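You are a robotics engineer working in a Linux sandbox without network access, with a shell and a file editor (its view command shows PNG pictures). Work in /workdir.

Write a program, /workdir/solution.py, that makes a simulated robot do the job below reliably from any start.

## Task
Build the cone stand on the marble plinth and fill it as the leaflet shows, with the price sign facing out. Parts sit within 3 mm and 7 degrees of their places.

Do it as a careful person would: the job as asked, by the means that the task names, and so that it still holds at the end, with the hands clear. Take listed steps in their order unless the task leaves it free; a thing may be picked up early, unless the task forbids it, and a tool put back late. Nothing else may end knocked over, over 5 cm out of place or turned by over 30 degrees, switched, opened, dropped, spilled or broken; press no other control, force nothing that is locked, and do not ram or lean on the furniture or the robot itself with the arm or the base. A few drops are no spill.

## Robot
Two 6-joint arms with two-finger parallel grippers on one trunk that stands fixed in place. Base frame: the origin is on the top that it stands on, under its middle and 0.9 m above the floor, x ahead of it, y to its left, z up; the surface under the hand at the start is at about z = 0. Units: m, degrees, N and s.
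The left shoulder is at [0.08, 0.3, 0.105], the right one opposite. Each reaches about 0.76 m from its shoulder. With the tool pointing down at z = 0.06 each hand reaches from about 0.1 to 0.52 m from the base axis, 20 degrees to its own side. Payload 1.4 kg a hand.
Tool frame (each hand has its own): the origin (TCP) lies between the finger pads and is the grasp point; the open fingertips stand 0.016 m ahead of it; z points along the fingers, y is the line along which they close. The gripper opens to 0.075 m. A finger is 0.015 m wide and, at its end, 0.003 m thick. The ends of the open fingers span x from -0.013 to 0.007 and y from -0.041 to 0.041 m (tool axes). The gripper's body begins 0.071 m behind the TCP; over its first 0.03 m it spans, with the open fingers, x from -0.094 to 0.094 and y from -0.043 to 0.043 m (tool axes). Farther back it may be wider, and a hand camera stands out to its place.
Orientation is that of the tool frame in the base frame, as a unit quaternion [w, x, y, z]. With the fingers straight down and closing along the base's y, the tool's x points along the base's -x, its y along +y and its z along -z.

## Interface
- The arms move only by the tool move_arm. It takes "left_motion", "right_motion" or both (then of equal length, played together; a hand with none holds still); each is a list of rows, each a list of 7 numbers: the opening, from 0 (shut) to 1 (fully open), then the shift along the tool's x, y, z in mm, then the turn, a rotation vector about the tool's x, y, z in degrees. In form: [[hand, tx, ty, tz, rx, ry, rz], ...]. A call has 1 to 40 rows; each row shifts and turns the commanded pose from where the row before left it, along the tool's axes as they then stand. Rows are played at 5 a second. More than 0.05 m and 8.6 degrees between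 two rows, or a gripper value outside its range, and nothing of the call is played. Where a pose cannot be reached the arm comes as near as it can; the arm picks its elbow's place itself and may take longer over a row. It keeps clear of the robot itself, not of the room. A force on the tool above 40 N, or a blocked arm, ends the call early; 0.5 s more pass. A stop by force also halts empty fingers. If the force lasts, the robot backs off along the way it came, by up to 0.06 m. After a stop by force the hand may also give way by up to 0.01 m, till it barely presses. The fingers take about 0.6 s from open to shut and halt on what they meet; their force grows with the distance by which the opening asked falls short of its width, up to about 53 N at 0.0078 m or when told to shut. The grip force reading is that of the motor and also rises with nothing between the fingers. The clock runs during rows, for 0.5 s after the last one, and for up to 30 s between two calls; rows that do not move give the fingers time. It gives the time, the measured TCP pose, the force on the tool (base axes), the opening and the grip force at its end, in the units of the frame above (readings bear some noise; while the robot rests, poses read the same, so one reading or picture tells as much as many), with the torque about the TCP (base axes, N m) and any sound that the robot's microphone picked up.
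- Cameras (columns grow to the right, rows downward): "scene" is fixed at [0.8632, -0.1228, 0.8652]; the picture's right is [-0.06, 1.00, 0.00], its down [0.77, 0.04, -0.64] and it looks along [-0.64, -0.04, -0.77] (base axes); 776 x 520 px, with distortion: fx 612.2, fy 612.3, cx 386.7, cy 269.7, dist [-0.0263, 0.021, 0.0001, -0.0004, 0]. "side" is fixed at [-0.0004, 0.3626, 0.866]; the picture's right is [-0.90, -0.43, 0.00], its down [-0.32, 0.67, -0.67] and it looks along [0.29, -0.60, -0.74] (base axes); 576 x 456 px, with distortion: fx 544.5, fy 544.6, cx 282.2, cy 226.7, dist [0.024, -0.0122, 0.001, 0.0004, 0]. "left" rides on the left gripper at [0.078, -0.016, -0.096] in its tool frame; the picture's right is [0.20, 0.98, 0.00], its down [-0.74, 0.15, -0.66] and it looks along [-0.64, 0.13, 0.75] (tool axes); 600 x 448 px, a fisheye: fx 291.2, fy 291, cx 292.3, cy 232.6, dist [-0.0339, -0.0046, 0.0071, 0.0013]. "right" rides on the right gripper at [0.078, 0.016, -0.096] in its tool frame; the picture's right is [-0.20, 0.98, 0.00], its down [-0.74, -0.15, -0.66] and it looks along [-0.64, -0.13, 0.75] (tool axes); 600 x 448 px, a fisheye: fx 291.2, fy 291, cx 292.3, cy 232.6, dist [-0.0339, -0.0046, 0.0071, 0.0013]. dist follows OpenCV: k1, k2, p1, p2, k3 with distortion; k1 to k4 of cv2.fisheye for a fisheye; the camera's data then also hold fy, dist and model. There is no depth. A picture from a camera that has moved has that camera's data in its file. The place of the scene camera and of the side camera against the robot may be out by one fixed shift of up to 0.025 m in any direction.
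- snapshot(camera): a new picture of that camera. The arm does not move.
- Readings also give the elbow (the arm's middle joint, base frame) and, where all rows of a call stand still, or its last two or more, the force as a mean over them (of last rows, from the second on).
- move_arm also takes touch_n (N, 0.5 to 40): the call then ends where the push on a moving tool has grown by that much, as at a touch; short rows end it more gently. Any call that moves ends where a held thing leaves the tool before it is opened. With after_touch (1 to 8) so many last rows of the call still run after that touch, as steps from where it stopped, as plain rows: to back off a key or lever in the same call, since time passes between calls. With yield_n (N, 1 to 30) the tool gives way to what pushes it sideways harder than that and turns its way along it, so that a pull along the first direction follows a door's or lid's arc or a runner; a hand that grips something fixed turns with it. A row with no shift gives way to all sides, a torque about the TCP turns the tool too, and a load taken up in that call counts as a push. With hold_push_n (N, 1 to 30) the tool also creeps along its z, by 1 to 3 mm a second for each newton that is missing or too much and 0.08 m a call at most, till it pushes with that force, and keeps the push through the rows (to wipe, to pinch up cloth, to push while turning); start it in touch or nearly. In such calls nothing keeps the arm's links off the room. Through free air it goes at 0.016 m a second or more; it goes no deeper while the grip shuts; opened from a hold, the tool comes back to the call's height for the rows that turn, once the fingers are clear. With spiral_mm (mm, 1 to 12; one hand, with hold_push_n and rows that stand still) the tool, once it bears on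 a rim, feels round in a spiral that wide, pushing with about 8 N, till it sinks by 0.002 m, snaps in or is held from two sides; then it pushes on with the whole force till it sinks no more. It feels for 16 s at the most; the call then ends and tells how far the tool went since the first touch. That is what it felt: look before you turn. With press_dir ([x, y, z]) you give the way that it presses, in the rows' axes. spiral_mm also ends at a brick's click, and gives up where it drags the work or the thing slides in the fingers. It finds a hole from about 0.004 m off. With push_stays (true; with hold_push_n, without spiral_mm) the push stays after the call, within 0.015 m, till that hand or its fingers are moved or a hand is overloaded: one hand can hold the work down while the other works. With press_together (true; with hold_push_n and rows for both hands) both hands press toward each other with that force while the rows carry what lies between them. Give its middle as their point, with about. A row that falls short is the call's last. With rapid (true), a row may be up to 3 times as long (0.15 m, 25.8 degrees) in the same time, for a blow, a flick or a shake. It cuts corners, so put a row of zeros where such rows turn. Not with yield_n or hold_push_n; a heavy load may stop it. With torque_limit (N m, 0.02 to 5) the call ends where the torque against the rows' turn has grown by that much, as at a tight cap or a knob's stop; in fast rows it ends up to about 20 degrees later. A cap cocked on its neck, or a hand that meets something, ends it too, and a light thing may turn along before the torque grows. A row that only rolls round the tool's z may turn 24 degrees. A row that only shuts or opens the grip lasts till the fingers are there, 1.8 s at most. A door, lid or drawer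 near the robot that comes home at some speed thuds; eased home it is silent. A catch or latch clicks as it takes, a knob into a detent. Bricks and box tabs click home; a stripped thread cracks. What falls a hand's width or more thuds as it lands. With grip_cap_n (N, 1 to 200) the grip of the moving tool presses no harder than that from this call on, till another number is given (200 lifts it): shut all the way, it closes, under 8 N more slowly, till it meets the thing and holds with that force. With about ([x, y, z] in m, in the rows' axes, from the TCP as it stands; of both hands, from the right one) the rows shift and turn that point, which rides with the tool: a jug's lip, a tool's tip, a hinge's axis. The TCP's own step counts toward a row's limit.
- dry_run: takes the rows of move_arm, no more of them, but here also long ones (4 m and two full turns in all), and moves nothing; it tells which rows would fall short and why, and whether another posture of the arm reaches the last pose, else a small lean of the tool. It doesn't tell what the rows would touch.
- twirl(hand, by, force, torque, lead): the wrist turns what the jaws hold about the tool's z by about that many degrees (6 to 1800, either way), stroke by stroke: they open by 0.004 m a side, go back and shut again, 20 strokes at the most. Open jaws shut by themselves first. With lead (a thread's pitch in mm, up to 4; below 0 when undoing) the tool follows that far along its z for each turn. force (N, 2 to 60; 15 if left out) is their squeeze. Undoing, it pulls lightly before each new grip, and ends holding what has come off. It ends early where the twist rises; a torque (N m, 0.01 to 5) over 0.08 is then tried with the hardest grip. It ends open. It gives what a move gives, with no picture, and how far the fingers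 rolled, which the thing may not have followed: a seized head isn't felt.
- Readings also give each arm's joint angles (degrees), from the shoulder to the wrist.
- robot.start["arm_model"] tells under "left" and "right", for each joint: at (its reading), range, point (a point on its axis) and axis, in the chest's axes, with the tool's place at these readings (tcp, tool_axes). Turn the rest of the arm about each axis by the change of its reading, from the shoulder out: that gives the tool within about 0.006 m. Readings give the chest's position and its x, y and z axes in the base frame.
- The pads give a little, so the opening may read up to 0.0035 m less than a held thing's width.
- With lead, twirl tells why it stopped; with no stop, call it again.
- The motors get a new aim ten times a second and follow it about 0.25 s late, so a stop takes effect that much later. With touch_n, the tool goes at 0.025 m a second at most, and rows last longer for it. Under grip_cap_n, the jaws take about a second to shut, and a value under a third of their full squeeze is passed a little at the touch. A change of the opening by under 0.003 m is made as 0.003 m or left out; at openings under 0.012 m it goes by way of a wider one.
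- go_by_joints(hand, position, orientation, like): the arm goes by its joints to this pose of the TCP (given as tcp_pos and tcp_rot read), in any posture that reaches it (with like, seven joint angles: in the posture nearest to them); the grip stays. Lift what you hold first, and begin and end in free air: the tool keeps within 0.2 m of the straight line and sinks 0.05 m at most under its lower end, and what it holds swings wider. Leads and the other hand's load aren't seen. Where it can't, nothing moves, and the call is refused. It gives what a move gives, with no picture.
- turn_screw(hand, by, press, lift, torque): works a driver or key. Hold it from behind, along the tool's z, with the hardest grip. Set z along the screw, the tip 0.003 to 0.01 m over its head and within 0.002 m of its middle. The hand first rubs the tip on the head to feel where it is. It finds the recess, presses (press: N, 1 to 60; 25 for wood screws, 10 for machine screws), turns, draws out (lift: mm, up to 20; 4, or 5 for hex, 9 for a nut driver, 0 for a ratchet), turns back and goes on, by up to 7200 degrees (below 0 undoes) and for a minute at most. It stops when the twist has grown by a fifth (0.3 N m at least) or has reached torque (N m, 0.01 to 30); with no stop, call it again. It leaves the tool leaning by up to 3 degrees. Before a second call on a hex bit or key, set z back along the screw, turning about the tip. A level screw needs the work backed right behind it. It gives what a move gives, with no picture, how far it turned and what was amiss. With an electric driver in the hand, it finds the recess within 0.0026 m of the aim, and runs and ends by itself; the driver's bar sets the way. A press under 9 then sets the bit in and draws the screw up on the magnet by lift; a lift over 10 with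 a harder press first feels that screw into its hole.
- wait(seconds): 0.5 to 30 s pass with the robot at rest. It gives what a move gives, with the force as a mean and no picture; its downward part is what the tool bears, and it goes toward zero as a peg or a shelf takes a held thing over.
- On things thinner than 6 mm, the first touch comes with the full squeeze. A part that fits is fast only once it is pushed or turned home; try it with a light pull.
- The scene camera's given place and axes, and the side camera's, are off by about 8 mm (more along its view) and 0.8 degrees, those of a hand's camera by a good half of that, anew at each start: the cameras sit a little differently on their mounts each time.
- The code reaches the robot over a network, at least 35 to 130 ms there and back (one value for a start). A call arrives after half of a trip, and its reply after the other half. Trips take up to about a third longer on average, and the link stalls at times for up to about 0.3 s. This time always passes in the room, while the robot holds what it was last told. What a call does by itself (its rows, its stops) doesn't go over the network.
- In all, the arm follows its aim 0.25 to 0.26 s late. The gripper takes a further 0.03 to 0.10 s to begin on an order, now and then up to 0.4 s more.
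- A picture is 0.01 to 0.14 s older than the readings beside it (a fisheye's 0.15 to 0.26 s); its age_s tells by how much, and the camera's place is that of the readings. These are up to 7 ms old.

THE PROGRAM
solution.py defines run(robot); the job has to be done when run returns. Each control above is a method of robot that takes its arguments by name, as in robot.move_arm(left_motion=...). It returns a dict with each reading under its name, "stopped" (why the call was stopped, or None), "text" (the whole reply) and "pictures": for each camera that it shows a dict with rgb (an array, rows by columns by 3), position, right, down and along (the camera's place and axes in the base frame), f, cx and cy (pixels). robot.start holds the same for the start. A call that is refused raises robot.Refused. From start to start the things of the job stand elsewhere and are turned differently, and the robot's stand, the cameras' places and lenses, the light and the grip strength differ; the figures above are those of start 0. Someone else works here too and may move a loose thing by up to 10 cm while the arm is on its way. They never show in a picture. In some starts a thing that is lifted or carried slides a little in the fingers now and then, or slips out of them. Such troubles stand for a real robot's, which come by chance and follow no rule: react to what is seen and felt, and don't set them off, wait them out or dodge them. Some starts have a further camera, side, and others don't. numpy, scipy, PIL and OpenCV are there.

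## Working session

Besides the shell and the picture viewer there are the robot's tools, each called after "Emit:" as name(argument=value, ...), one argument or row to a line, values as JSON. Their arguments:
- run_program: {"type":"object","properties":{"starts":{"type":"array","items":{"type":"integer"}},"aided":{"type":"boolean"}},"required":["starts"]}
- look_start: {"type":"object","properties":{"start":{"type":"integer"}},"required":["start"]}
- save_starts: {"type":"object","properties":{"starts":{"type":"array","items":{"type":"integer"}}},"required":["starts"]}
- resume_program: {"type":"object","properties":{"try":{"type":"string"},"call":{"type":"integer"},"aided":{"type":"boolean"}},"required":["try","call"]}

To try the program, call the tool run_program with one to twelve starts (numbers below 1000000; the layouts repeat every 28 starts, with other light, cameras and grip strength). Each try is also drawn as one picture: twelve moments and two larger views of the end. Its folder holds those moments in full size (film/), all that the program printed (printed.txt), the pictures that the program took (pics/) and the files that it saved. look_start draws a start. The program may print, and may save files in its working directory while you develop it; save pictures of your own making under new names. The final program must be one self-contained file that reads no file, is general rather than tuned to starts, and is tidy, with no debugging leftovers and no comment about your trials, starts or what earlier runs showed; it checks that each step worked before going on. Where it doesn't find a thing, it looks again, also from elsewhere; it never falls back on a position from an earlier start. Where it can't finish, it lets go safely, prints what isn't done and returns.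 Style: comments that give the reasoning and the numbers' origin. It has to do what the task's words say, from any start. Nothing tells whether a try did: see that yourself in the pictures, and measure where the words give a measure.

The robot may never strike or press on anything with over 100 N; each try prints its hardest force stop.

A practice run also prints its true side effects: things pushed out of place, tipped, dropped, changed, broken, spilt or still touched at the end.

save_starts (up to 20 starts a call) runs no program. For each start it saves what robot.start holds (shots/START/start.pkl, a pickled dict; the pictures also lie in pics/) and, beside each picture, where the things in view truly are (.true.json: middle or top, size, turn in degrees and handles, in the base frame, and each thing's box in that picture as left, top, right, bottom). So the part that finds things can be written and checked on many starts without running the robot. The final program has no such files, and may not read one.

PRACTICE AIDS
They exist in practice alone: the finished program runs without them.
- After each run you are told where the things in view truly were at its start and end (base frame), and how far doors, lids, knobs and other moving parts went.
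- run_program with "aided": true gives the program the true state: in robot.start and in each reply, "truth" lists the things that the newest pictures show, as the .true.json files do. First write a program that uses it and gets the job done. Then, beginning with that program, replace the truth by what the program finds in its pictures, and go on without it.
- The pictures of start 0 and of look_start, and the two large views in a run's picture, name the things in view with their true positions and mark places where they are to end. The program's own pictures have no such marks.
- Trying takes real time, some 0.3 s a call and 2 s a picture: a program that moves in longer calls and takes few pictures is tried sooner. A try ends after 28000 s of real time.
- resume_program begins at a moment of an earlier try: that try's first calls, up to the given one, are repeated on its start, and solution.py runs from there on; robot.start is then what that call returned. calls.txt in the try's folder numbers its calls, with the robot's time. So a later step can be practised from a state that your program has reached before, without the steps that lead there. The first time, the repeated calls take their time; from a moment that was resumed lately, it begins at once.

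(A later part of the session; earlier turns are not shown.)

View /workdir/runs/020_start3361/film.png

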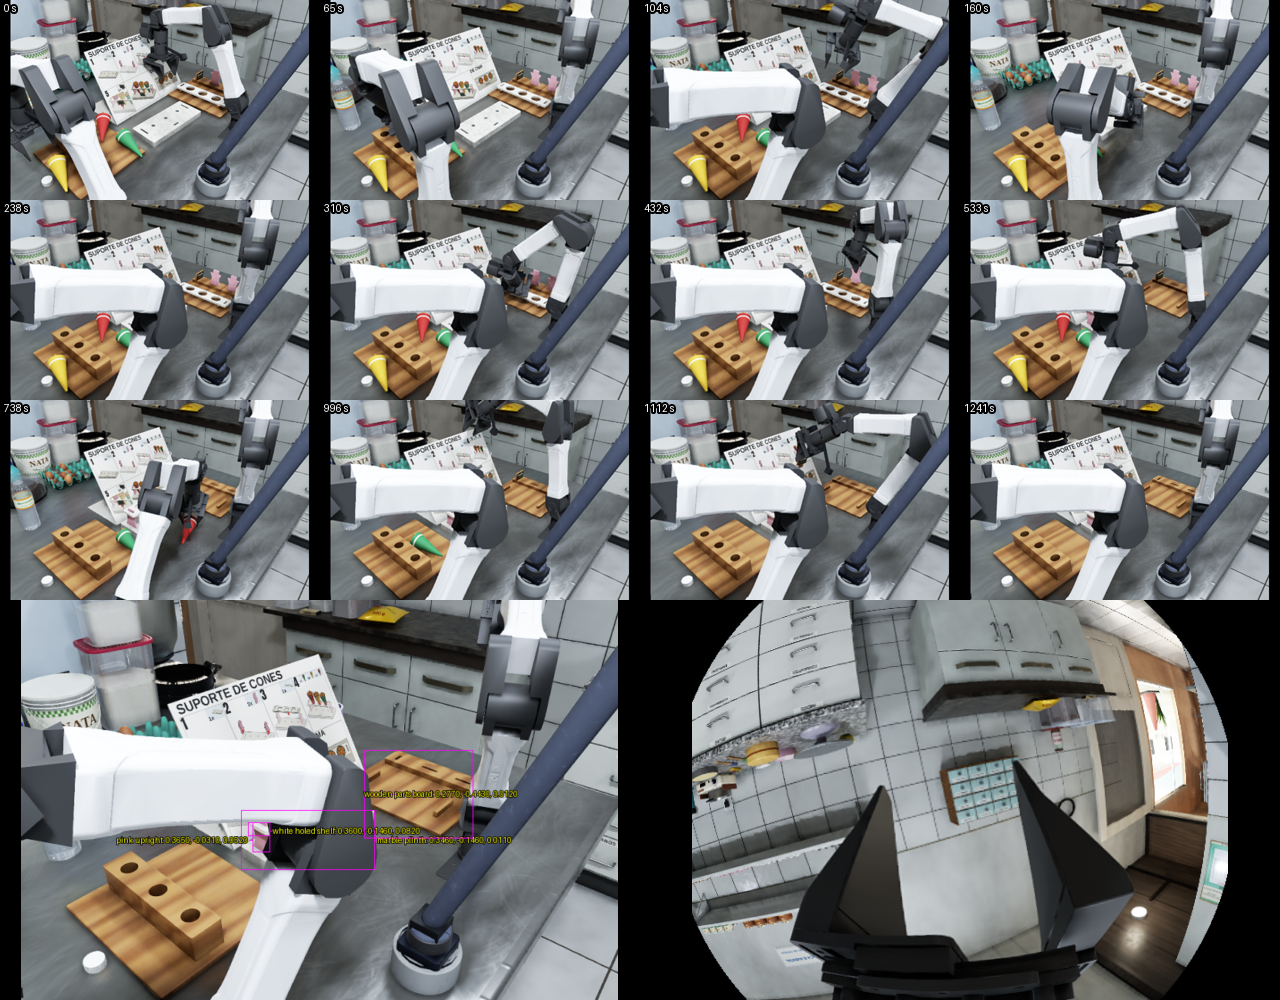

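Emit:
run_program(
  starts=[3372,3373,3374,3375,3376,3377,3378,3379,3380,3381,3382,3383],
)

```text
start 3372: the program ran to its end; ended at 1109 s after 379 calls; force stops 0; side effects: none; picture: runs/021_start3372/film.png
truly, at the start (base frame, m): marble plinth middle [0.241, -0.059, 0.011], turned -21.0 degrees; pink upright middle [0.211, -0.439, 0.054], turned -4.0 degrees; pink upright middle [0.301, -0.446, 0.054], turned -4.0 degrees; white holed shelf middle [0.3, -0.325, 0.028], turned -4.0 degrees; price sign middle [0.391, -0.452, 0.036], turned -94.0 degrees; red snack cone middle [0.56, 0.349, 0.027], turned -126.0 degrees; yellow snack cone middle [0.369, 0.162, 0.027], turned -159.0 degrees; green snack cone middle [0.464, 0.174, 0.027], turned 70.0 degrees; wooden cone board middle [0.445, 0.244, 0.03], turned -94.0 degrees; water bottle cap middle [0.382, 0.412, 0.007], turned -90.0 degrees; wooden parts board middle [0.296, -0.375, 0.012], turned -94.0 degrees; water bottle middle [0.678, 0.304, 0.106], turned -98.0 degrees
truly, at the end (base frame, m): marble plinth middle [0.241, -0.059, 0.011], turned -21.0 degrees; pink upright middle [0.353, -0.087, 0.052], turned 69.0 degrees; pink upright middle [0.139, -0.005, 0.052], turned 69.0 degrees; white holed shelf middle [0.246, -0.046, 0.082], turned 159.0 degrees; price sign middle [0.227, -0.097, 0.034], turned -21.0 degrees; red snack cone middle [0.182, -0.021, 0.075], turned 24.0 degrees; yellow snack cone middle [0.246, -0.047, 0.075], turned 38.0 degrees; green snack cone middle [0.309, -0.071, 0.075], turned -96.0 degrees; wooden parts board middle [0.296, -0.375, 0.012], turned -94.0 degrees; water bottle cap middle [0.382, 0.412, 0.007], turned -90.0 degrees
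The stand is built and filled.

start 3373: the program ran to its end; ended at 1527 s after 495 calls; force stops 0; side effects: none; picture: runs/021_start3373/film.png
truly, at the start (base frame, m): marble plinth middle [0.271, -0.113, 0.011], turned -25.0 degrees; pink upright middle [0.225, -0.497, 0.054], turned 0.0 degrees; pink upright middle [0.315, -0.497, 0.054], turned 0.0 degrees; white holed shelf middle [0.305, -0.377, 0.028], turned 0.0 degrees; price sign middle [0.405, -0.496, 0.036], turned -90.0 degrees; red snack cone middle [0.543, 0.082, 0.027], turned 70.0 degrees; yellow snack cone middle [0.344, 0.285, 0.027], turned 39.0 degrees; green snack cone middle [0.4, 0.095, 0.027], turned 124.0 degrees; water bottle cap middle [0.382, 0.312, 0.007], turned -90.0 degrees; wooden cone board middle [0.403, 0.155, 0.03], turned -90.0 degrees; leaflet middle [0.54, -0.2, 0.133], turned -90.0 degrees; wooden parts board middle [0.305, -0.427, 0.012], turned -90.0 degrees; water bottle middle [0.678, 0.204, 0.106], turned -98.0 degrees; small black dish middle [0.755, -0.375, 0.015], turned -90.0 degrees; empty flavouring bottle middle [0.776, -0.352, 0.029], turned -90.0 degrees
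truly, at the end (base frame, m): marble plinth middle [0.271, -0.113, 0.011], turned -25.0 degrees; pink upright middle [0.173, -0.051, 0.052], turned 65.0 degrees; pink upright middle [0.381, -0.149, 0.052], turned 65.0 degrees; white holed shelf middle [0.277, -0.101, 0.082], turned -25.0 degrees; price sign middle [0.254, -0.149, 0.034], turned -26.0 degrees; red snack cone middle [0.215, -0.071, 0.075], turned 110.0 degrees; yellow snack cone middle [0.276, -0.101, 0.075], turned 80.0 degrees; green snack cone middle [0.337, -0.129, 0.075], turned -145.0 degrees; wooden parts board middle [0.304, -0.427, 0.012], turned -90.0 degrees; water bottle cap middle [0.382, 0.312, 0.007], turned -90.0 degrees
truly, parts that move: gas lighter trigger slides from 0 (shut) to 6 (open) mm: -0 at the start, -0 to -0 on the way, -0 at the end
the yellow cone slipped out of the fingers
the green cone slipped out of the fingers
the green cone slipped out of the fingers
The stand is built and filled.

start 3374: the program ran to its end; ended at 1312 s after 468 calls; force stops 0; side effects: none; picture: runs/021_start3374/film.png
truly, at the start (base frame, m): marble plinth middle [0.216, -0.107, 0.011], turned 2.0 degrees; pink upright middle [0.198, -0.529, 0.054], turned -5.0 degrees; pink upright middle [0.288, -0.537, 0.054], turned -5.0 degrees; white holed shelf middle [0.289, -0.416, 0.028], turned -5.0 degrees; price sign middle [0.377, -0.545, 0.036], turned -95.0 degrees; red snack cone middle [0.508, 0.235, 0.027], turned 91.0 degrees; yellow snack cone middle [0.286, 0.229, 0.027], turned 145.0 degrees; green snack cone middle [0.362, 0.081, 0.027], turned -26.0 degrees; water bottle cap middle [0.382, 0.312, 0.007], turned -90.0 degrees; leaflet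 middle [0.54, -0.264, 0.133], turned -95.0 degrees; wooden cone board middle [0.409, 0.137, 0.03], turned -94.0 degrees; wooden parts board middle [0.284, -0.466, 0.012], turned -95.0 degrees; water bottle middle [0.678, 0.204, 0.106], turned -98.0 degrees; zested lime middle [0.73, -0.36, 0.027], turned -159.0 degrees; purple mug middle [0.689, -0.542, 0.046], turned -5.0 degrees; small black dish middle [0.755, -0.375, 0.015], turned -90.0 degrees
truly, at the end (base frame, m): marble plinth middle [0.216, -0.107, 0.011], turned 2.0 degrees; pink upright middle [0.331, -0.089, 0.052], turned 92.0 degrees; pink upright middle [0.101, -0.098, 0.052], turned 92.0 degrees; white holed shelf middle [0.216, -0.094, 0.082], turned 2.0 degrees; price sign middle [0.218, -0.147, 0.034], turned 2.0 degrees; red snack cone middle [0.148, -0.095, 0.075], turned -73.0 degrees; yellow snack cone middle [0.215, -0.093, 0.075], turned -31.0 degrees; green snack cone middle [0.285, -0.09, 0.075], turned 16.0 degrees; wooden parts board middle [0.284, -0.466, 0.012], turned -95.0 degrees; water bottle cap middle [0.382, 0.312, 0.007], turned -90.0 degrees
the red cone slipped out of the fingers
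The stand is built and filled.

start 3375: the program ran to its end; ended at 1568 s after 510 calls; force stops 0; side effects: none; picture: runs/021_start3375/film.png
truly, at the start (base frame, m): marble plinth middle [0.17, -0.13, 0.011], turned 175.0 degrees; pink upright middle [0.246, -0.531, 0.054], turned 1.0 degrees; pink upright middle [0.336, -0.53, 0.054], turned 1.0 degrees; white holed shelf middle [0.325, -0.41, 0.028], turned 1.0 degrees; price sign middle [0.426, -0.529, 0.036], turned -89.0 degrees; red snack cone middle [0.27, 0.018, 0.067], turned -57.0 degrees; yellow snack cone middle [0.458, 0.089, 0.027], turned 112.0 degrees; green snack cone middle [0.299, 0.092, 0.027], turned -45.0 degrees; water bottle cap middle [0.382, 0.312, 0.007], turned -90.0 degrees; wooden cone board middle [0.403, 0.155, 0.03], turned -90.0 degrees; leaflet middle [0.559, -0.232, 0.133], turned -89.0 degrees; wooden parts board middle [0.325, -0.46, 0.012], turned -89.0 degrees; water bottle middle [0.678, 0.204, 0.106], turned -98.0 degrees; purple mug middle [0.603, -0.561, 0.046], turned 7.0 degrees; zested lime middle [0.73, -0.36, 0.027], turned -159.0 degrees; small black dish middle [0.755, -0.375, 0.015], turned -90.0 degrees
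truly, at the end (base frame, m): marble plinth middle [0.17, -0.13, 0.011], turned 175.0 degrees; pink upright middle [0.054, -0.134, 0.052], turned 85.0 degrees; pink upright middle [0.283, -0.153, 0.052], turned 85.0 degrees; white holed shelf middle [0.169, -0.143, 0.082], turned -5.0 degrees; price sign middle [0.174, -0.09, 0.034], turned 175.0 degrees; red snack cone middle [0.235, -0.15, 0.075], turned -22.0 degrees; yellow snack cone middle [0.168, -0.144, 0.075], turned -35.0 degrees; green snack cone middle [0.1, -0.137, 0.075], turned -50.0 degrees; wooden parts board middle [0.325, -0.46, 0.012], turned -89.0 degrees
truly, parts that move: gas lighter trigger slides from 0 (shut) to 6 (open) mm: -0 at the start, -0 to -0 on the way, -0 at the end
the price sign slipped out of the fingers
The stand is built and filled.

start 3376: the program ran to its end; ended at 1267 s after 433 calls; force stops 0; side effects: none; picture: runs/021_start3376/film.png
truly, at the start (base frame, m): marble plinth middle [0.263, 0.01, 0.011], turned 0.0 degrees; pink upright middle [0.205, -0.304, 0.054], turned -4.0 degrees; pink upright middle [0.295, -0.31, 0.054], turned -4.0 degrees; white holed shelf middle [0.293, -0.19, 0.028], turned -4.0 degrees; price sign middle [0.385, -0.316, 0.036], turned -94.0 degrees; red snack cone middle [0.592, 0.249, 0.022], turned -64.0 degrees; yellow snack cone middle [0.435, 0.278, 0.027], turned 85.0 degrees; green snack cone middle [0.336, 0.256, 0.027], turned 172.0 degrees; wooden cone board middle [0.404, 0.35, 0.03], turned -89.0 degrees; wooden parts board middle [0.289, -0.24, 0.012], turned -94.0 degrees; water bottle cap middle [0.382, 0.512, 0.007], turned -90.0 degrees; purple mug middle [0.617, -0.424, 0.046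], turned 13.0 degrees; leaflet middle [0.54, -0.031, 0.133], turned -94.0 degrees; water bottle middle [0.678, 0.404, 0.106], turned -98.0 degrees; dark trimmings board middle [0.468, 0.355, -0.178], turned -90.0 degrees; zested lime middle [0.73, -0.16, 0.027], turned -159.0 degrees
truly, at the end (base frame, m): marble plinth middle [0.263, 0.01, 0.011], turned 0.0 degrees; pink upright middle [0.378, 0.024, 0.052], turned 90.0 degrees; pink upright middle [0.147, 0.024, 0.052], turned 90.0 degrees; white holed shelf middle [0.263, 0.024, 0.082], turned 0.0 degrees; price sign middle [0.263, -0.03, 0.034], turned 0.0 degrees; red snack cone middle [0.194, 0.024, 0.075], turned -106.0 degrees; yellow snack cone middle [0.263, 0.023, 0.075], turned -75.0 degrees; green snack cone middle [0.331, 0.025, 0.075], turned -53.0 degrees; water bottle cap middle [0.382, 0.512, 0.007], turned -90.0 degrees; wooden cone board middle [0.404, 0.35, 0.03], turned -89.0 degrees
The stand is built and filled.

start 3377: the program ran to its end; ended at 1209 s after 388 calls; force stops 0; side effects: none; picture: runs/021_start3377/film.png
truly, at the start (base frame, m): marble plinth middle [0.317, -0.141, 0.011], turned -78.0 degrees; pink upright middle [0.195, -0.505, 0.054], turned -3.0 degrees; pink upright middle [0.285, -0.51, 0.054], turned -3.0 degrees; white holed shelf middle [0.281, -0.39, 0.028], turned -3.0 degrees; price sign middle [0.375, -0.515, 0.036], turned -93.0 degrees; red snack cone middle [0.338, 0.051, 0.027], turned -124.0 degrees; yellow snack cone middle [0.428, 0.255, 0.027], turned 107.0 degrees; green snack cone middle [0.559, 0.222, 0.067], turned 150.0 degrees; water bottle cap middle [0.382, 0.312, 0.007], turned -90.0 degrees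; leaflet middle [0.526, -0.227, 0.133], turned -93.0 degrees; wooden cone board middle [0.403, 0.155, 0.03], turned -90.0 degrees; wooden parts board middle [0.278, -0.44, 0.012], turned -93.0 degrees; water bottle middle [0.678, 0.204, 0.106], turned -98.0 degrees; zested lime middle [0.73, -0.36, 0.027], turned -159.0 degrees; small black dish middle [0.755, -0.375, 0.015], turned -90.0 degrees; empty flavouring bottle middle [0.776, -0.352, 0.029], turned -90.0 degrees
truly, at the end (base frame, m): marble plinth middle [0.317, -0.141, 0.011], turned -78.0 degrees; pink upright middle [0.355, -0.251, 0.052], turned 12.0 degrees; pink upright middle [0.306, -0.026, 0.052], turned 13.0 degrees; white holed shelf middle [0.33, -0.138, 0.082], turned 102.0 degrees; price sign middle [0.278, -0.15, 0.034], turned -78.0 degrees; red snack cone middle [0.316, -0.073, 0.075], turned 117.0 degrees; yellow snack cone middle [0.33, -0.139, 0.075], turned 13.0 degrees; green snack cone middle [0.344, -0.205, 0.075], turned 149.0 degrees; wooden parts board middle [0.278, -0.44, 0.012], turned -93.0 degrees
The stand is built and filled.

start 3378: the program ran to its end; ended at 1343 s after 448 calls; force stops 0; side effects: none; picture: runs/021_start3378/film.png
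truly, at the start (base frame, m): marble plinth middle [0.183, -0.022, 0.011], turned -87.0 degrees; pink upright middle [0.22, -0.536, 0.054], turned 5.0 degrees; pink upright middle [0.309, -0.528, 0.054], turned 5.0 degrees; white holed shelf middle [0.288, -0.409, 0.028], turned 5.0 degrees; price sign middle [0.399, -0.519, 0.036], turned -85.0 degrees; red snack cone middle [0.423, 0.286, 0.027], turned -38.0 degrees; yellow snack cone middle [0.502, 0.269, 0.027], turned 102.0 degrees; green snack cone middle [0.517, 0.112, 0.027], turned -69.0 degrees; water bottle cap middle [0.382, 0.312, 0.007], turned -90.0 degrees; wooden cone board middle [0.438, 0.159, 0.03], turned -92.0 degrees; wooden parts board middle [0.293, -0.459, 0.012], turned -85.0 degrees; water bottle middle [0.678, 0.204, 0.106], turned -98.0 degrees
truly, at the end (base frame, m): marble plinth middle [0.183, -0.022, 0.011], turned -87.0 degrees; pink upright middle [0.203, -0.136, 0.052], turned 3.0 degrees; pink upright middle [0.19, 0.094, 0.052], turned 3.0 degrees; white holed shelf middle [0.196, -0.021, 0.082], turned 93.0 degrees; price sign middle [0.143, -0.024, 0.034], turned -87.0 degrees; red snack cone middle [0.193, 0.046, 0.075], turned -27.0 degrees; yellow snack cone middle [0.197, -0.02, 0.075], turned 154.0 degrees; green snack cone middle [0.2, -0.09, 0.075], turned -155.0 degrees; wooden parts board middle [0.293, -0.459, 0.012], turned -85.0 degrees; water bottle cap middle [0.382, 0.312, 0.007], turned -90.0 degrees
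truly, parts that move: gas lighter trigger slides from 0 (shut) to 6 (open) mm: -0 at the start, -0 to -0 on the way, -0 at the end
The stand is built and filled.

start 3379: the program ran to its end; ended at 1234 s after 403 calls; force stops 0; side effects: none; picture: runs/021_start3379/film.png
truly, at the start (base frame, m): marble plinth middle [0.356, -0.2, 0.011], turned -93.0 degrees; pink upright middle [0.241, -0.593, 0.054], turned 2.0 degrees; pink upright middle [0.331, -0.589, 0.054], turned 2.0 degrees; white holed shelf middle [0.317, -0.47, 0.028], turned 2.0 degrees; price sign middle [0.421, -0.586, 0.036], turned -88.0 degrees; red snack cone middle [0.397, -0.033, 0.024], turned -85.0 degrees; yellow snack cone middle [0.42, 0.088, 0.027], turned 87.0 degrees; green snack cone middle [0.233, 0.286, 0.017], turned -66.0 degrees; water bottle cap middle [0.382, 0.262, 0.007], turned -90.0 degrees; leaflet middle [0.546, -0.286, 0.133], turned -88.0 degrees; wooden cone board middle [0.403, 0.105, 0.03], turned -90.0 degrees; wooden parts board middle [0.318, -0.52, 0.012], turned -88.0 degrees; water bottle middle [0.678, 0.154, 0.106], turned -98.0 degrees; zested lime middle [0.73, -0.41, 0.027], turned -159.0 degrees; small black dish middle [0.755, -0.425, 0.015], turned -90.0 degrees; empty flavouring bottle middle [0.776, -0.402, 0.029], turned -90.0 degrees
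truly, at the end (base frame, m): marble plinth middle [0.356, -0.2, 0.011], turned -93.0 degrees; pink upright middle [0.364, -0.316, 0.052], turned -3.0 degrees; pink upright middle [0.375, -0.086, 0.052], turned -3.0 degrees; white holed shelf middle [0.369, -0.201, 0.082], turned -93.0 degrees; price sign middle [0.316, -0.198, 0.034], turned -93.0 degrees; red snack cone middle [0.374, -0.133, 0.075], turned 44.0 degrees; yellow snack cone middle [0.37, -0.201, 0.075], turned -93.0 degrees; green snack cone middle [0.368, -0.268, 0.075], turned -78.0 degrees; wooden parts board middle [0.318, -0.52, 0.012], turned -88.0 degrees
no good grasp brings the yellow cone on
The stand is built and filled.

start 3380: the program ran to its end; ended at 1156 s after 409 calls; force stops 0; side effects: none; picture: runs/021_start3380/film.png
truly, at the start (base frame, m): marble plinth middle [0.269, -0.136, 0.011], turned 177.0 degrees; pink upright middle [0.199, -0.524, 0.054], turned -4.0 degrees; pink upright middle [0.289, -0.531, 0.054], turned -4.0 degrees; white holed shelf middle [0.289, -0.411, 0.028], turned -4.0 degrees; price sign middle [0.379, -0.538, 0.036], turned -94.0 degrees; red snack cone middle [0.434, -0.016, 0.023], turned -6.0 degrees; yellow snack cone middle [0.277, -0.012, 0.027], turned 40.0 degrees; green snack cone middle [0.581, 0.146, 0.017], turned 127.0 degrees; water bottle cap middle [0.382, 0.312, 0.007], turned -90.0 degrees; leaflet middle [0.538, -0.255, 0.133], turned -94.0 degrees; wooden cone board middle [0.37, 0.133, 0.03], turned -81.0 degrees; wooden parts board middle [0.284, -0.461, 0.012], turned -94.0 degrees; water bottle middle [0.678, 0.204, 0.106], turned -98.0 degrees; small black dish middle [0.755, -0.375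, 0.015], turned -90.0 degrees; purple mug middle [0.635, -0.633, 0.046], turned -19.0 degrees
truly, at the end (base frame, m): marble plinth middle [0.269, -0.136, 0.011], turned 177.0 degrees; pink upright middle [0.154, -0.145, 0.052], turned 87.0 degrees; pink upright middle [0.383, -0.156, 0.052], turned 87.0 degrees; white holed shelf middle [0.269, -0.151, 0.082], turned -3.0 degrees; price sign middle [0.271, -0.097, 0.034], turned 178.0 degrees; red snack cone middle [0.338, -0.154, 0.075], turned 117.0 degrees; yellow snack cone middle [0.269, -0.149, 0.075], turned -48.0 degrees; green snack cone middle [0.2, -0.148, 0.075], turned 42.0 degrees; wooden parts board middle [0.284, -0.461, 0.012], turned -94.0 degrees; water bottle cap middle [0.382, 0.312, 0.007], turned -90.0 degrees
The stand is built and filled.

start 3381: the program ran to its end; ended at 1297 s after 466 calls; force stops 0; side effects: none; picture: runs/021_start3381/film.png
truly, at the start (base frame, m): marble plinth middle [0.338, 0.16, 0.011], turned -104.0 degrees; pink upright middle [0.226, -0.212, 0.054], turned -1.0 degrees; pink upright middle [0.316, -0.213, 0.054], turned -1.0 degrees; white holed shelf middle [0.309, -0.093, 0.028], turned -1.0 degrees; price sign middle [0.406, -0.215, 0.036], turned -91.0 degrees; red snack cone middle [0.549, 0.376, 0.026], turned -127.0 degrees; yellow snack cone middle [0.304, 0.389, 0.027], turned -71.0 degrees; green snack cone middle [0.546, 0.518, 0.027], turned -140.0 degrees; wooden parts board middle [0.308, -0.143, 0.012], turned -91.0 degrees; wooden cone board middle [0.403, 0.455, 0.03], turned -90.0 degrees; leaflet middle [0.549, 0.077, 0.133], turned -91.0 degrees; purple mug middle [0.657, -0.291, 0.046],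 turned -33.0 degrees; water bottle cap middle [0.382, 0.612, 0.007], turned -90.0 degrees; water bottle middle [0.678, 0.504, 0.106], turned -98.0 degrees; zested lime middle [0.73, -0.06, 0.027], turned -159.0 degrees; small black dish middle [0.755, -0.075, 0.015], turned -90.0 degrees
truly, at the end (base frame, m): marble plinth middle [0.338, 0.16, 0.011], turned -104.0 degrees; pink upright middle [0.38, 0.268, 0.052], turned 166.0 degrees; pink upright middle [0.324, 0.045, 0.052], turned -14.0 degrees; white holed shelf middle [0.351, 0.156, 0.082], turned -104.0 degrees; price sign middle [0.3, 0.169, 0.034], turned -104.0 degrees; red snack cone middle [0.368, 0.221, 0.075], turned 121.0 degrees; yellow snack cone middle [0.351, 0.157, 0.075], turned 91.0 degrees; green snack cone middle [0.335, 0.091, 0.075], turned 119.0 degrees; water bottle cap middle [0.382, 0.612, 0.007], turned -90.0 degrees; wooden cone board middle [0.403, 0.455, 0.03], turned -90.0 degrees
The stand is built and filled.

start 3382: the program ran to its end; ended at 1201 s after 398 calls; force stops 0; side effects: none; picture: runs/021_start3382/film.png
truly, at the start (base frame, m): marble plinth middle [0.203, -0.048, 0.011], turned 127.0 degrees; pink upright middle [0.254, -0.457, 0.054], turned 5.0 degrees; pink upright middle [0.344, -0.449, 0.054], turned 5.0 degrees; white holed shelf middle [0.324, -0.33, 0.028], turned 5.0 degrees; price sign middle [0.433, -0.442, 0.036], turned -85.0 degrees; red snack cone middle [0.486, 0.389, 0.026], turned 152.0 degrees; yellow snack cone middle [0.396, 0.364, 0.027], turned 79.0 degrees; green snack cone middle [0.464, 0.193, 0.027], turned -6.0 degrees; wooden cone board middle [0.441, 0.253, 0.03], turned -89.0 degrees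; water bottle cap middle [0.382, 0.412, 0.007], turned -90.0 degrees; wooden parts board middle [0.328, -0.38, 0.012], turned -85.0 degrees; leaflet middle [0.545, -0.137, 0.133], turned -85.0 degrees; water bottle middle [0.678, 0.304, 0.106], turned -98.0 degrees; purple mug middle [0.69, -0.423, 0.046], turned 11.0 degrees; small black dish middle [0.755, -0.275, 0.015], turned -90.0 degrees; empty flavouring bottle middle [0.776, -0.252, 0.029], turned -90.0 degrees
truly, at the end (base frame, m): marble plinth middle [0.203, -0.048, 0.011], turned 127.0 degrees; pink upright middle [0.261, -0.148, 0.052], turned 37.0 degrees; pink upright middle [0.123, 0.035, 0.052], turned -143.0 degrees; white holed shelf middle [0.192, -0.056, 0.082], turned 127.0 degrees; price sign middle [0.235, -0.024, 0.034], turned 128.0 degrees; red snack cone middle [0.232, -0.111, 0.075], turned -83.0 degrees; yellow snack cone middle [0.192, -0.058, 0.075], turned -38.0 degrees; green snack cone middle [0.15, -0.002, 0.075], turned 19.0 degrees; wooden parts board middle [0.328, -0.38, 0.012], turned -85.0 degrees; water bottle cap middle [0.382, 0.412, 0.007], turned -90.0 degrees
truly, parts that move: gas lighter trigger slides from 0 (shut) to 6 (open) mm: -0 at the start, -0 to -0 on the way, -0 at the end
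The stand is built and filled.

start 3383: the program ran to its end; ended at 1422 s after 448 calls; force stops 0; side effects: none; picture: runs/021_start3383/film.png
truly, at the start (base frame, m): marble plinth middle [0.219, 0.035, 0.011], turned 12.0 degrees; pink upright middle [0.205, -0.333, 0.054], turned 3.0 degrees; pink upright middle [0.295, -0.329, 0.054], turned 3.0 degrees; white holed shelf middle [0.279, -0.21, 0.028], turned 3.0 degrees; price sign middle [0.385, -0.325, 0.036], turned -87.0 degrees; red snack cone middle [0.48, 0.25, 0.027], turned 83.0 degrees; yellow snack cone middle [0.56, 0.367, 0.017], turned -170.0 degrees; green snack cone middle [0.361, 0.279, 0.027], turned 165.0 degrees; wooden cone board middle [0.403, 0.355, 0.03], turned -90.0 degrees; wooden parts board middle [0.281, -0.26, 0.012], turned -87.0 degrees; purple mug middle [0.612, -0.338, 0.046], turned 4.0 degrees; water bottle cap middle [0.382, 0.512, 0.007], turned -90.0 degrees; leaflet middle [0.507, -0.024, 0.133], turned -87.0 degrees; water bottle middle [0.679, 0.404, 0.106], turned -97.0 degrees; zested lime middle [0.73, -0.16, 0.027], turned -159.0 degrees; small black dish middle [0.755, -0.175, 0.015], turned -90.0 degrees
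truly, at the end (base frame, m): marble plinth middle [0.219, 0.035, 0.011], turned 12.0 degrees; pink upright middle [0.329, 0.071, 0.052], turned 102.0 degrees; pink upright middle [0.104, 0.026, 0.052], turned 102.0 degrees; white holed shelf middle [0.217, 0.048, 0.082], turned 12.0 degrees; price sign middle [0.227, -0.004, 0.034], turned 11.0 degrees; red snack cone middle [0.15, 0.035, 0.075], turned 161.0 degrees; yellow snack cone middle [0.216, 0.049, 0.075], turned 158.0 degrees; green snack cone middle [0.283, 0.062, 0.075], turned 6.0 degrees; water bottle cap middle [0.382, 0.512, 0.007], turned -90.0 degrees; wooden cone board middle [0.403, 0.355, 0.03], turned -90.0 degrees; wooden parts board middle [0.281, -0.26, 0.012], turned -87.0 degrees
truly, parts that move: gas lighter trigger slides from 0 (shut) to 6 (open) mm: -0 at the start, -0 to -0 on the way, -0 at the end
the yellow cone or its seat is not where it should be
The stand is built and filled.
```

```bash
cd /workdir && cat src/p*.py | cmp - solution.py && cmp solution.py runs/021_start3372/solution.py && echo "solution.py is the file that ran" && python chk.py <<'EOF'
3372 marble plinth middle [0.241, -0.059, 0.011], turned -21.0 degrees; pink upright middle [0.353, -0.087, 0.052], turned 69.0 degrees; pink upright middle [0.139, -0.005, 0.052], turned 69.0 degrees; white holed shelf middle [0.246, -0.046, 0.082], turned 159.0 degrees; price sign middle [0.227, -0.097, 0.034], turned -21.0 degrees; red snack cone middle [0.182, -0.021, 0.075], turned 24.0 degrees; yellow snack cone middle [0.246, -0.047, 0.075], turned 38.0 degrees; green snack cone middle [0.309, -0.071, 0.075], turned -96.0 degrees
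3373 marble plinth middle [0.271, -0.113, 0.011], turned -25.0 degrees; pink upright middle [0.173, -0.051, 0.052], turned 65.0 degrees; pink upright middle [0.381, -0.149, 0.052], turned 65.0 degrees; white holed shelf middle [0.277, -0.101, 0.082], turned -25.0 degrees; price sign middle [0.254, -0.149, 0.034], turned -26.0 degrees; red snack cone middle [0.215, -0.071, 0.075], turned 110.0 degrees; yellow snack cone middle [0.276, -0.101, 0.075], turned 80.0 degrees; green snack cone middle [0.337, -0.129, 0.075], turned -145.0 degrees
3374 marble plinth middle [0.216, -0.107, 0.011], turned 2.0 degrees; pink upright middle [0.331, -0.089, 0.052], turned 92.0 degrees; pink upright middle [0.101, -0.098, 0.052], turned 92.0 degrees; white holed shelf middle [0.216, -0.094, 0.082], turned 2.0 degrees; price sign middle [0.218, -0.147, 0.034], turned 2.0 degrees; red snack cone middle [0.148, -0.095, 0.075], turned -73.0 degrees; yellow snack cone middle [0.215, -0.093, 0.075], turned -31.0 degrees; green snack cone middle [0.285, -0.09, 0.075], turned 16.0 degrees
3375 marble plinth middle [0.17, -0.13, 0.011], turned 175.0 degrees; pink upright middle [0.054, -0.134, 0.052], turned 85.0 degrees; pink upright middle [0.283, -0.153, 0.052], turned 85.0 degrees; white holed shelf middle [0.169, -0.143, 0.082], turned -5.0 degrees; price sign middle [0.174, -0.09, 0.034], turned 175.0 degrees; red snack cone middle [0.235, -0.15, 0.075], turned -22.0 degrees; yellow snack cone middle [0.168, -0.144, 0.075], turned -35.0 degrees; green snack cone middle [0.1, -0.137, 0.075], turned -50.0 degrees
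3376 marble plinth middle [0.263, 0.01, 0.011], turned 0.0 degrees; pink upright middle [0.378, 0.024, 0.052], turned 90.0 degrees; pink upright middle [0.147, 0.024, 0.052], turned 90.0 degrees; white holed shelf middle [0.263, 0.024, 0.082], turned 0.0 degrees; price sign middle [0.263, -0.03, 0.034], turned 0.0 degrees; red snack cone middle [0.194, 0.024, 0.075], turned -106.0 degrees; yellow snack cone middle [0.263, 0.023, 0.075], turned -75.0 degrees; green snack cone middle [0.331, 0.025, 0.075], turned -53.0 degrees
3377 marble plinth middle [0.317, -0.141, 0.011], turned -78.0 degrees; pink upright middle [0.355, -0.251, 0.052], turned 12.0 degrees; pink upright middle [0.306, -0.026, 0.052], turned 13.0 degrees; white holed shelf middle [0.33, -0.138, 0.082], turned 102.0 degrees; price sign middle [0.278, -0.15, 0.034], turned -78.0 degrees; red snack cone middle [0.316, -0.073, 0.075], turned 117.0 degrees; yellow snack cone middle [0.33, -0.139, 0.075], turned 13.0 degrees; green snack cone middle [0.344, -0.205, 0.075], turned 149.0 degrees
3378 marble plinth middle [0.183, -0.022, 0.011], turned -87.0 degrees; pink upright middle [0.203, -0.136, 0.052], turned 3.0 degrees; pink upright middle [0.19, 0.094, 0.052], turned 3.0 degrees; white holed shelf middle [0.196, -0.021, 0.082], turned 93.0 degrees; price sign middle [0.143, -0.024, 0.034], turned -87.0 degrees; red snack cone middle [0.193, 0.046, 0.075], turned -27.0 degrees; yellow snack cone middle [0.197, -0.02, 0.075], turned 154.0 degrees; green snack cone middle [0.2, -0.09, 0.075], turned -155.0 degrees
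3379 marble plinth middle [0.356, -0.2, 0.011], turned -93.0 degrees; pink upright middle [0.364, -0.316, 0.052], turned -3.0 degrees; pink upright middle [0.375, -0.086, 0.052], turned -3.0 degrees; white holed shelf middle [0.369, -0.201, 0.082], turned -93.0 degrees; price sign middle [0.316, -0.198, 0.034], turned -93.0 degrees; red snack cone middle [0.374, -0.133, 0.075], turned 44.0 degrees; yellow snack cone middle [0.37, -0.201, 0.075], turned -93.0 degrees; green snack cone middle [0.368, -0.268, 0.075], turned -78.0 degrees
3380 marble plinth middle [0.269, -0.136, 0.011], turned 177.0 degrees; pink upright middle [0.154, -0.145, 0.052], turned 87.0 degrees; pink upright middle [0.383, -0.156, 0.052], turned 87.0 degrees; white holed shelf middle [0.269, -0.151, 0.082], turned -3.0 degrees; price sign middle [0.271, -0.097, 0.034], turned 178.0 degrees; red snack cone middle [0.338, -0.154, 0.075], turned 117.0 degrees; yellow snack cone middle [0.269, -0.149, 0.075], turned -48.0 degrees; green snack cone middle [0.2, -0.148, 0.075], turned 42.0 degrees
3381 marble plinth middle [0.338, 0.16, 0.011], turned -104.0 degrees; pink upright middle [0.38, 0.268, 0.052], turned 166.0 degrees; pink upright middle [0.324, 0.045, 0.052], turned -14.0 degrees; white holed shelf middle [0.351, 0.156, 0.082], turned -104.0 degrees; price sign middle [0.3, 0.169, 0.034], turned -104.0 degrees; red snack cone middle [0.368, 0.221, 0.075], turned 121.0 degrees; yellow snack cone middle [0.351, 0.157, 0.075], turned 91.0 degrees; green snack cone middle [0.335, 0.091, 0.075], turned 119.0 degrees
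3382 marble plinth middle [0.203, -0.048, 0.011], turned 127.0 degrees; pink upright middle [0.261, -0.148, 0.052], turned 37.0 degrees; pink upright middle [0.123, 0.035, 0.052], turned -143.0 degrees; white holed shelf middle [0.192, -0.056, 0.082], turned 127.0 degrees; price sign middle [0.235, -0.024, 0.034], turned 128.0 degrees; red snack cone middle [0.232, -0.111, 0.075], turned -83.0 degrees; yellow snack cone middle [0.192, -0.058, 0.075], turned -38.0 degrees; green snack cone middle [0.15, -0.002, 0.075], turned 19.0 degrees
3383 marble plinth middle [0.219, 0.035, 0.011], turned 12.0 degrees; pink upright middle [0.329, 0.071, 0.052], turned 102.0 degrees; pink upright middle [0.104, 0.026, 0.052], turned 102.0 degrees; white holed shelf middle [0.217, 0.048, 0.082], turned 12.0 degrees; price sign middle [0.227, -0.004, 0.034], turned 11.0 degrees; red snack cone middle [0.15, 0.035, 0.075], turned 161.0 degrees; yellow snack cone middle [0.216, 0.049, 0.075], turned 158.0 degrees; green snack cone middle [0.283, 0.062, 0.075], turned 6.0 degrees
EOF
grep -c slipped runs/02[01]_*/printed.txt | grep -v ':0'; ls runs | tail -3
```

```text
solution.py is the file that ran
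3372 7 max 1.1 mm 0 deg | pink 0.5 pink 0.6 white 0.1 price 0.8 red 0.8 yello 1.1 green 0.8
3373 7 max 1.5 mm 1 deg | pink 0.4 pink 0.4 white 0.7 price 0.3 red 0.6 yello 1.2 green 1.5
3374 7 max 1.6 mm 0 deg | pink 0.8 pink 0.8 white 1.1 price 0.5 red 0.8 yello 0.5 green 1.6
3375 7 max 1.5 mm 0 deg | pink 0.4 pink 1.2 white 1.0 price 0.5 red 1.5 yello 0.8 green 1.4
3376 7 max 1.0 mm 0 deg | pink 0.3 pink 1.0 white 0.0 price 0.2 red 1.0 yello 1.0 green 0.9
3377 7 max 1.5 mm 1 deg | pink 0.6 pink 0.6 white 0.7 price 0.6 red 1.5 yello 1.2 green 1.2
3378 7 max 1.2 mm 0 deg | pink 0.4 pink 0.7 white 1.0 price 0.3 red 0.7 yello 1.2 green 1.2
3379 7 max 1.4 mm 0 deg | pink 0.8 pink 0.5 white 1.0 price 0.2 red 0.9 yello 0.3 green 1.4
3380 7 max 1.9 mm 1 deg | pink 0.6 pink 0.9 white 1.2 price 1.0 red 1.9 yello 1.2 green 1.2
3381 7 max 1.5 mm 0 deg | pink 0.5 pink 0.5 white 0.8 price 1.1 red 1.5 yello 0.7 green 0.4
3382 7 max 1.6 mm 1 deg | pink 0.3 pink 0.6 white 0.5 price 0.2 red 0.8 yello 1.6 green 0.9
3383 7 max 1.1 mm 1 deg | pink 0.7 pink 0.6 white 1.1 price 0.3 red 0.5 yello 0.4 green 0.3
runs/020_start3361/printed.txt:1
runs/020_start3367/printed.txt:1
runs/021_start3373/printed.txt:3
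runs/021_start3374/printed.txt:1
runs/021_start3375/printed.txt:1
021_start3381
021_start3382
021_start3383
```

View /workdir/runs/021_start3375/film.png

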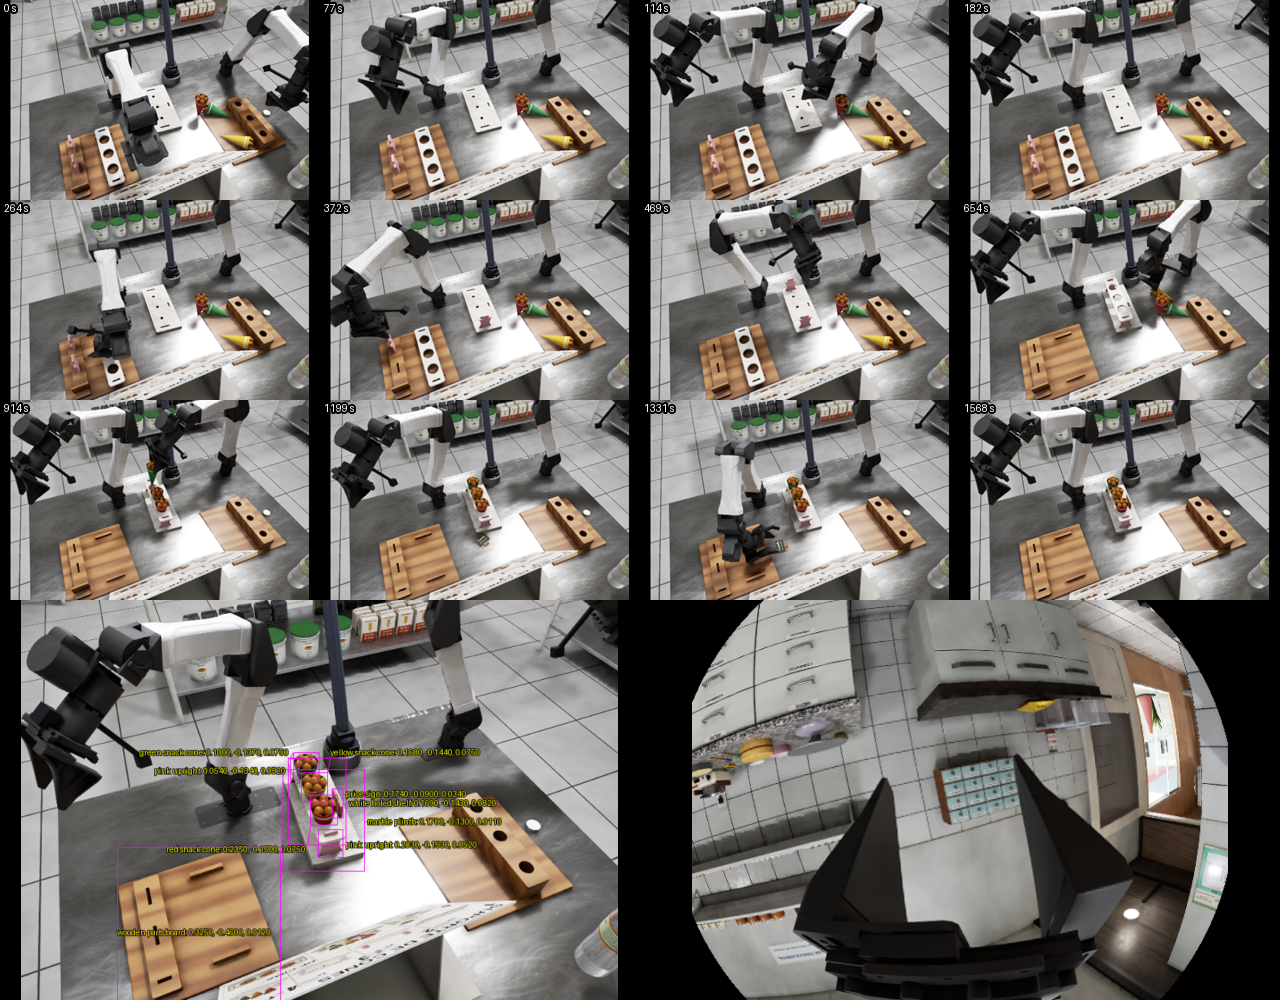

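```bash
cd /workdir && cat src/p*.py | cmp - solution.py && echo same && wc -l solution.py && python -m py_compile solution.py && grep -n "open(\|pickle\|truth\|imwrite\|np.load" solution.py | head; cat chk.py
```

```text
same
2160 solution.py
import sys, re, numpy as np
# reads "truly, at the end" lines from stdin and measures every part against its place on the plinth
for line in sys.stdin:
    if not line.strip(): continue
    tag, _, rest = line.partition(' ')
    it = [(n.strip().split(': ')[-1], np.array([float(x), float(y), float(z)]) * 1000, float(t)) for n, x, y, z, t in
          re.findall(r'([a-z ]+) middle \[([-\d.]+), ([-\d.]+), ([-\d.]+)\], turned ([-\d.]+)', rest)]
    P = [i for i in it if 'plinth' in i[0]][0]
    best = None
    for dy in np.arange(-0.5, 0.51, 0.1):
        a = np.radians(P[2] + dy); R = np.array([[np.cos(a), np.sin(a)], [-np.sin(a), np.cos(a)]]); out = []
        for n, p, t in it:
            l = np.r_[R @ (p - P[1])[:2], p[2]]
            if 'upright' in n: g, da = (np.sign(l[0]) * 115, 14, 52.2), (t - P[2] - 90 + 90) % 180 - 90
            elif 'shelf' in n: g, da = (0, 14, 82), (t - P[2] + 90) % 180 - 90
            elif 'sign' in n: g, da = (0, -40, 34.2), (t - P[2] + 180) % 360 - 180
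            elif 'snack' in n: g, da = ({'r': -68, 'y': 0, 'g': 68}[n[0]], 14, 75), 0
            else: continue
            out.append((n.split()[0][:5], np.linalg.norm(l - g), da))
        if best is None or sum(o[1] ** 2 for o in out) < sum(o[1] ** 2 for o in best): best = out
    print(tag, len(best), 'max %.1f mm %.0f deg |' % (max(o[1] for o in best), max(abs(o[2]) for o in best)), ' '.join('%s %.1f' % o[:2] for o in best))
```

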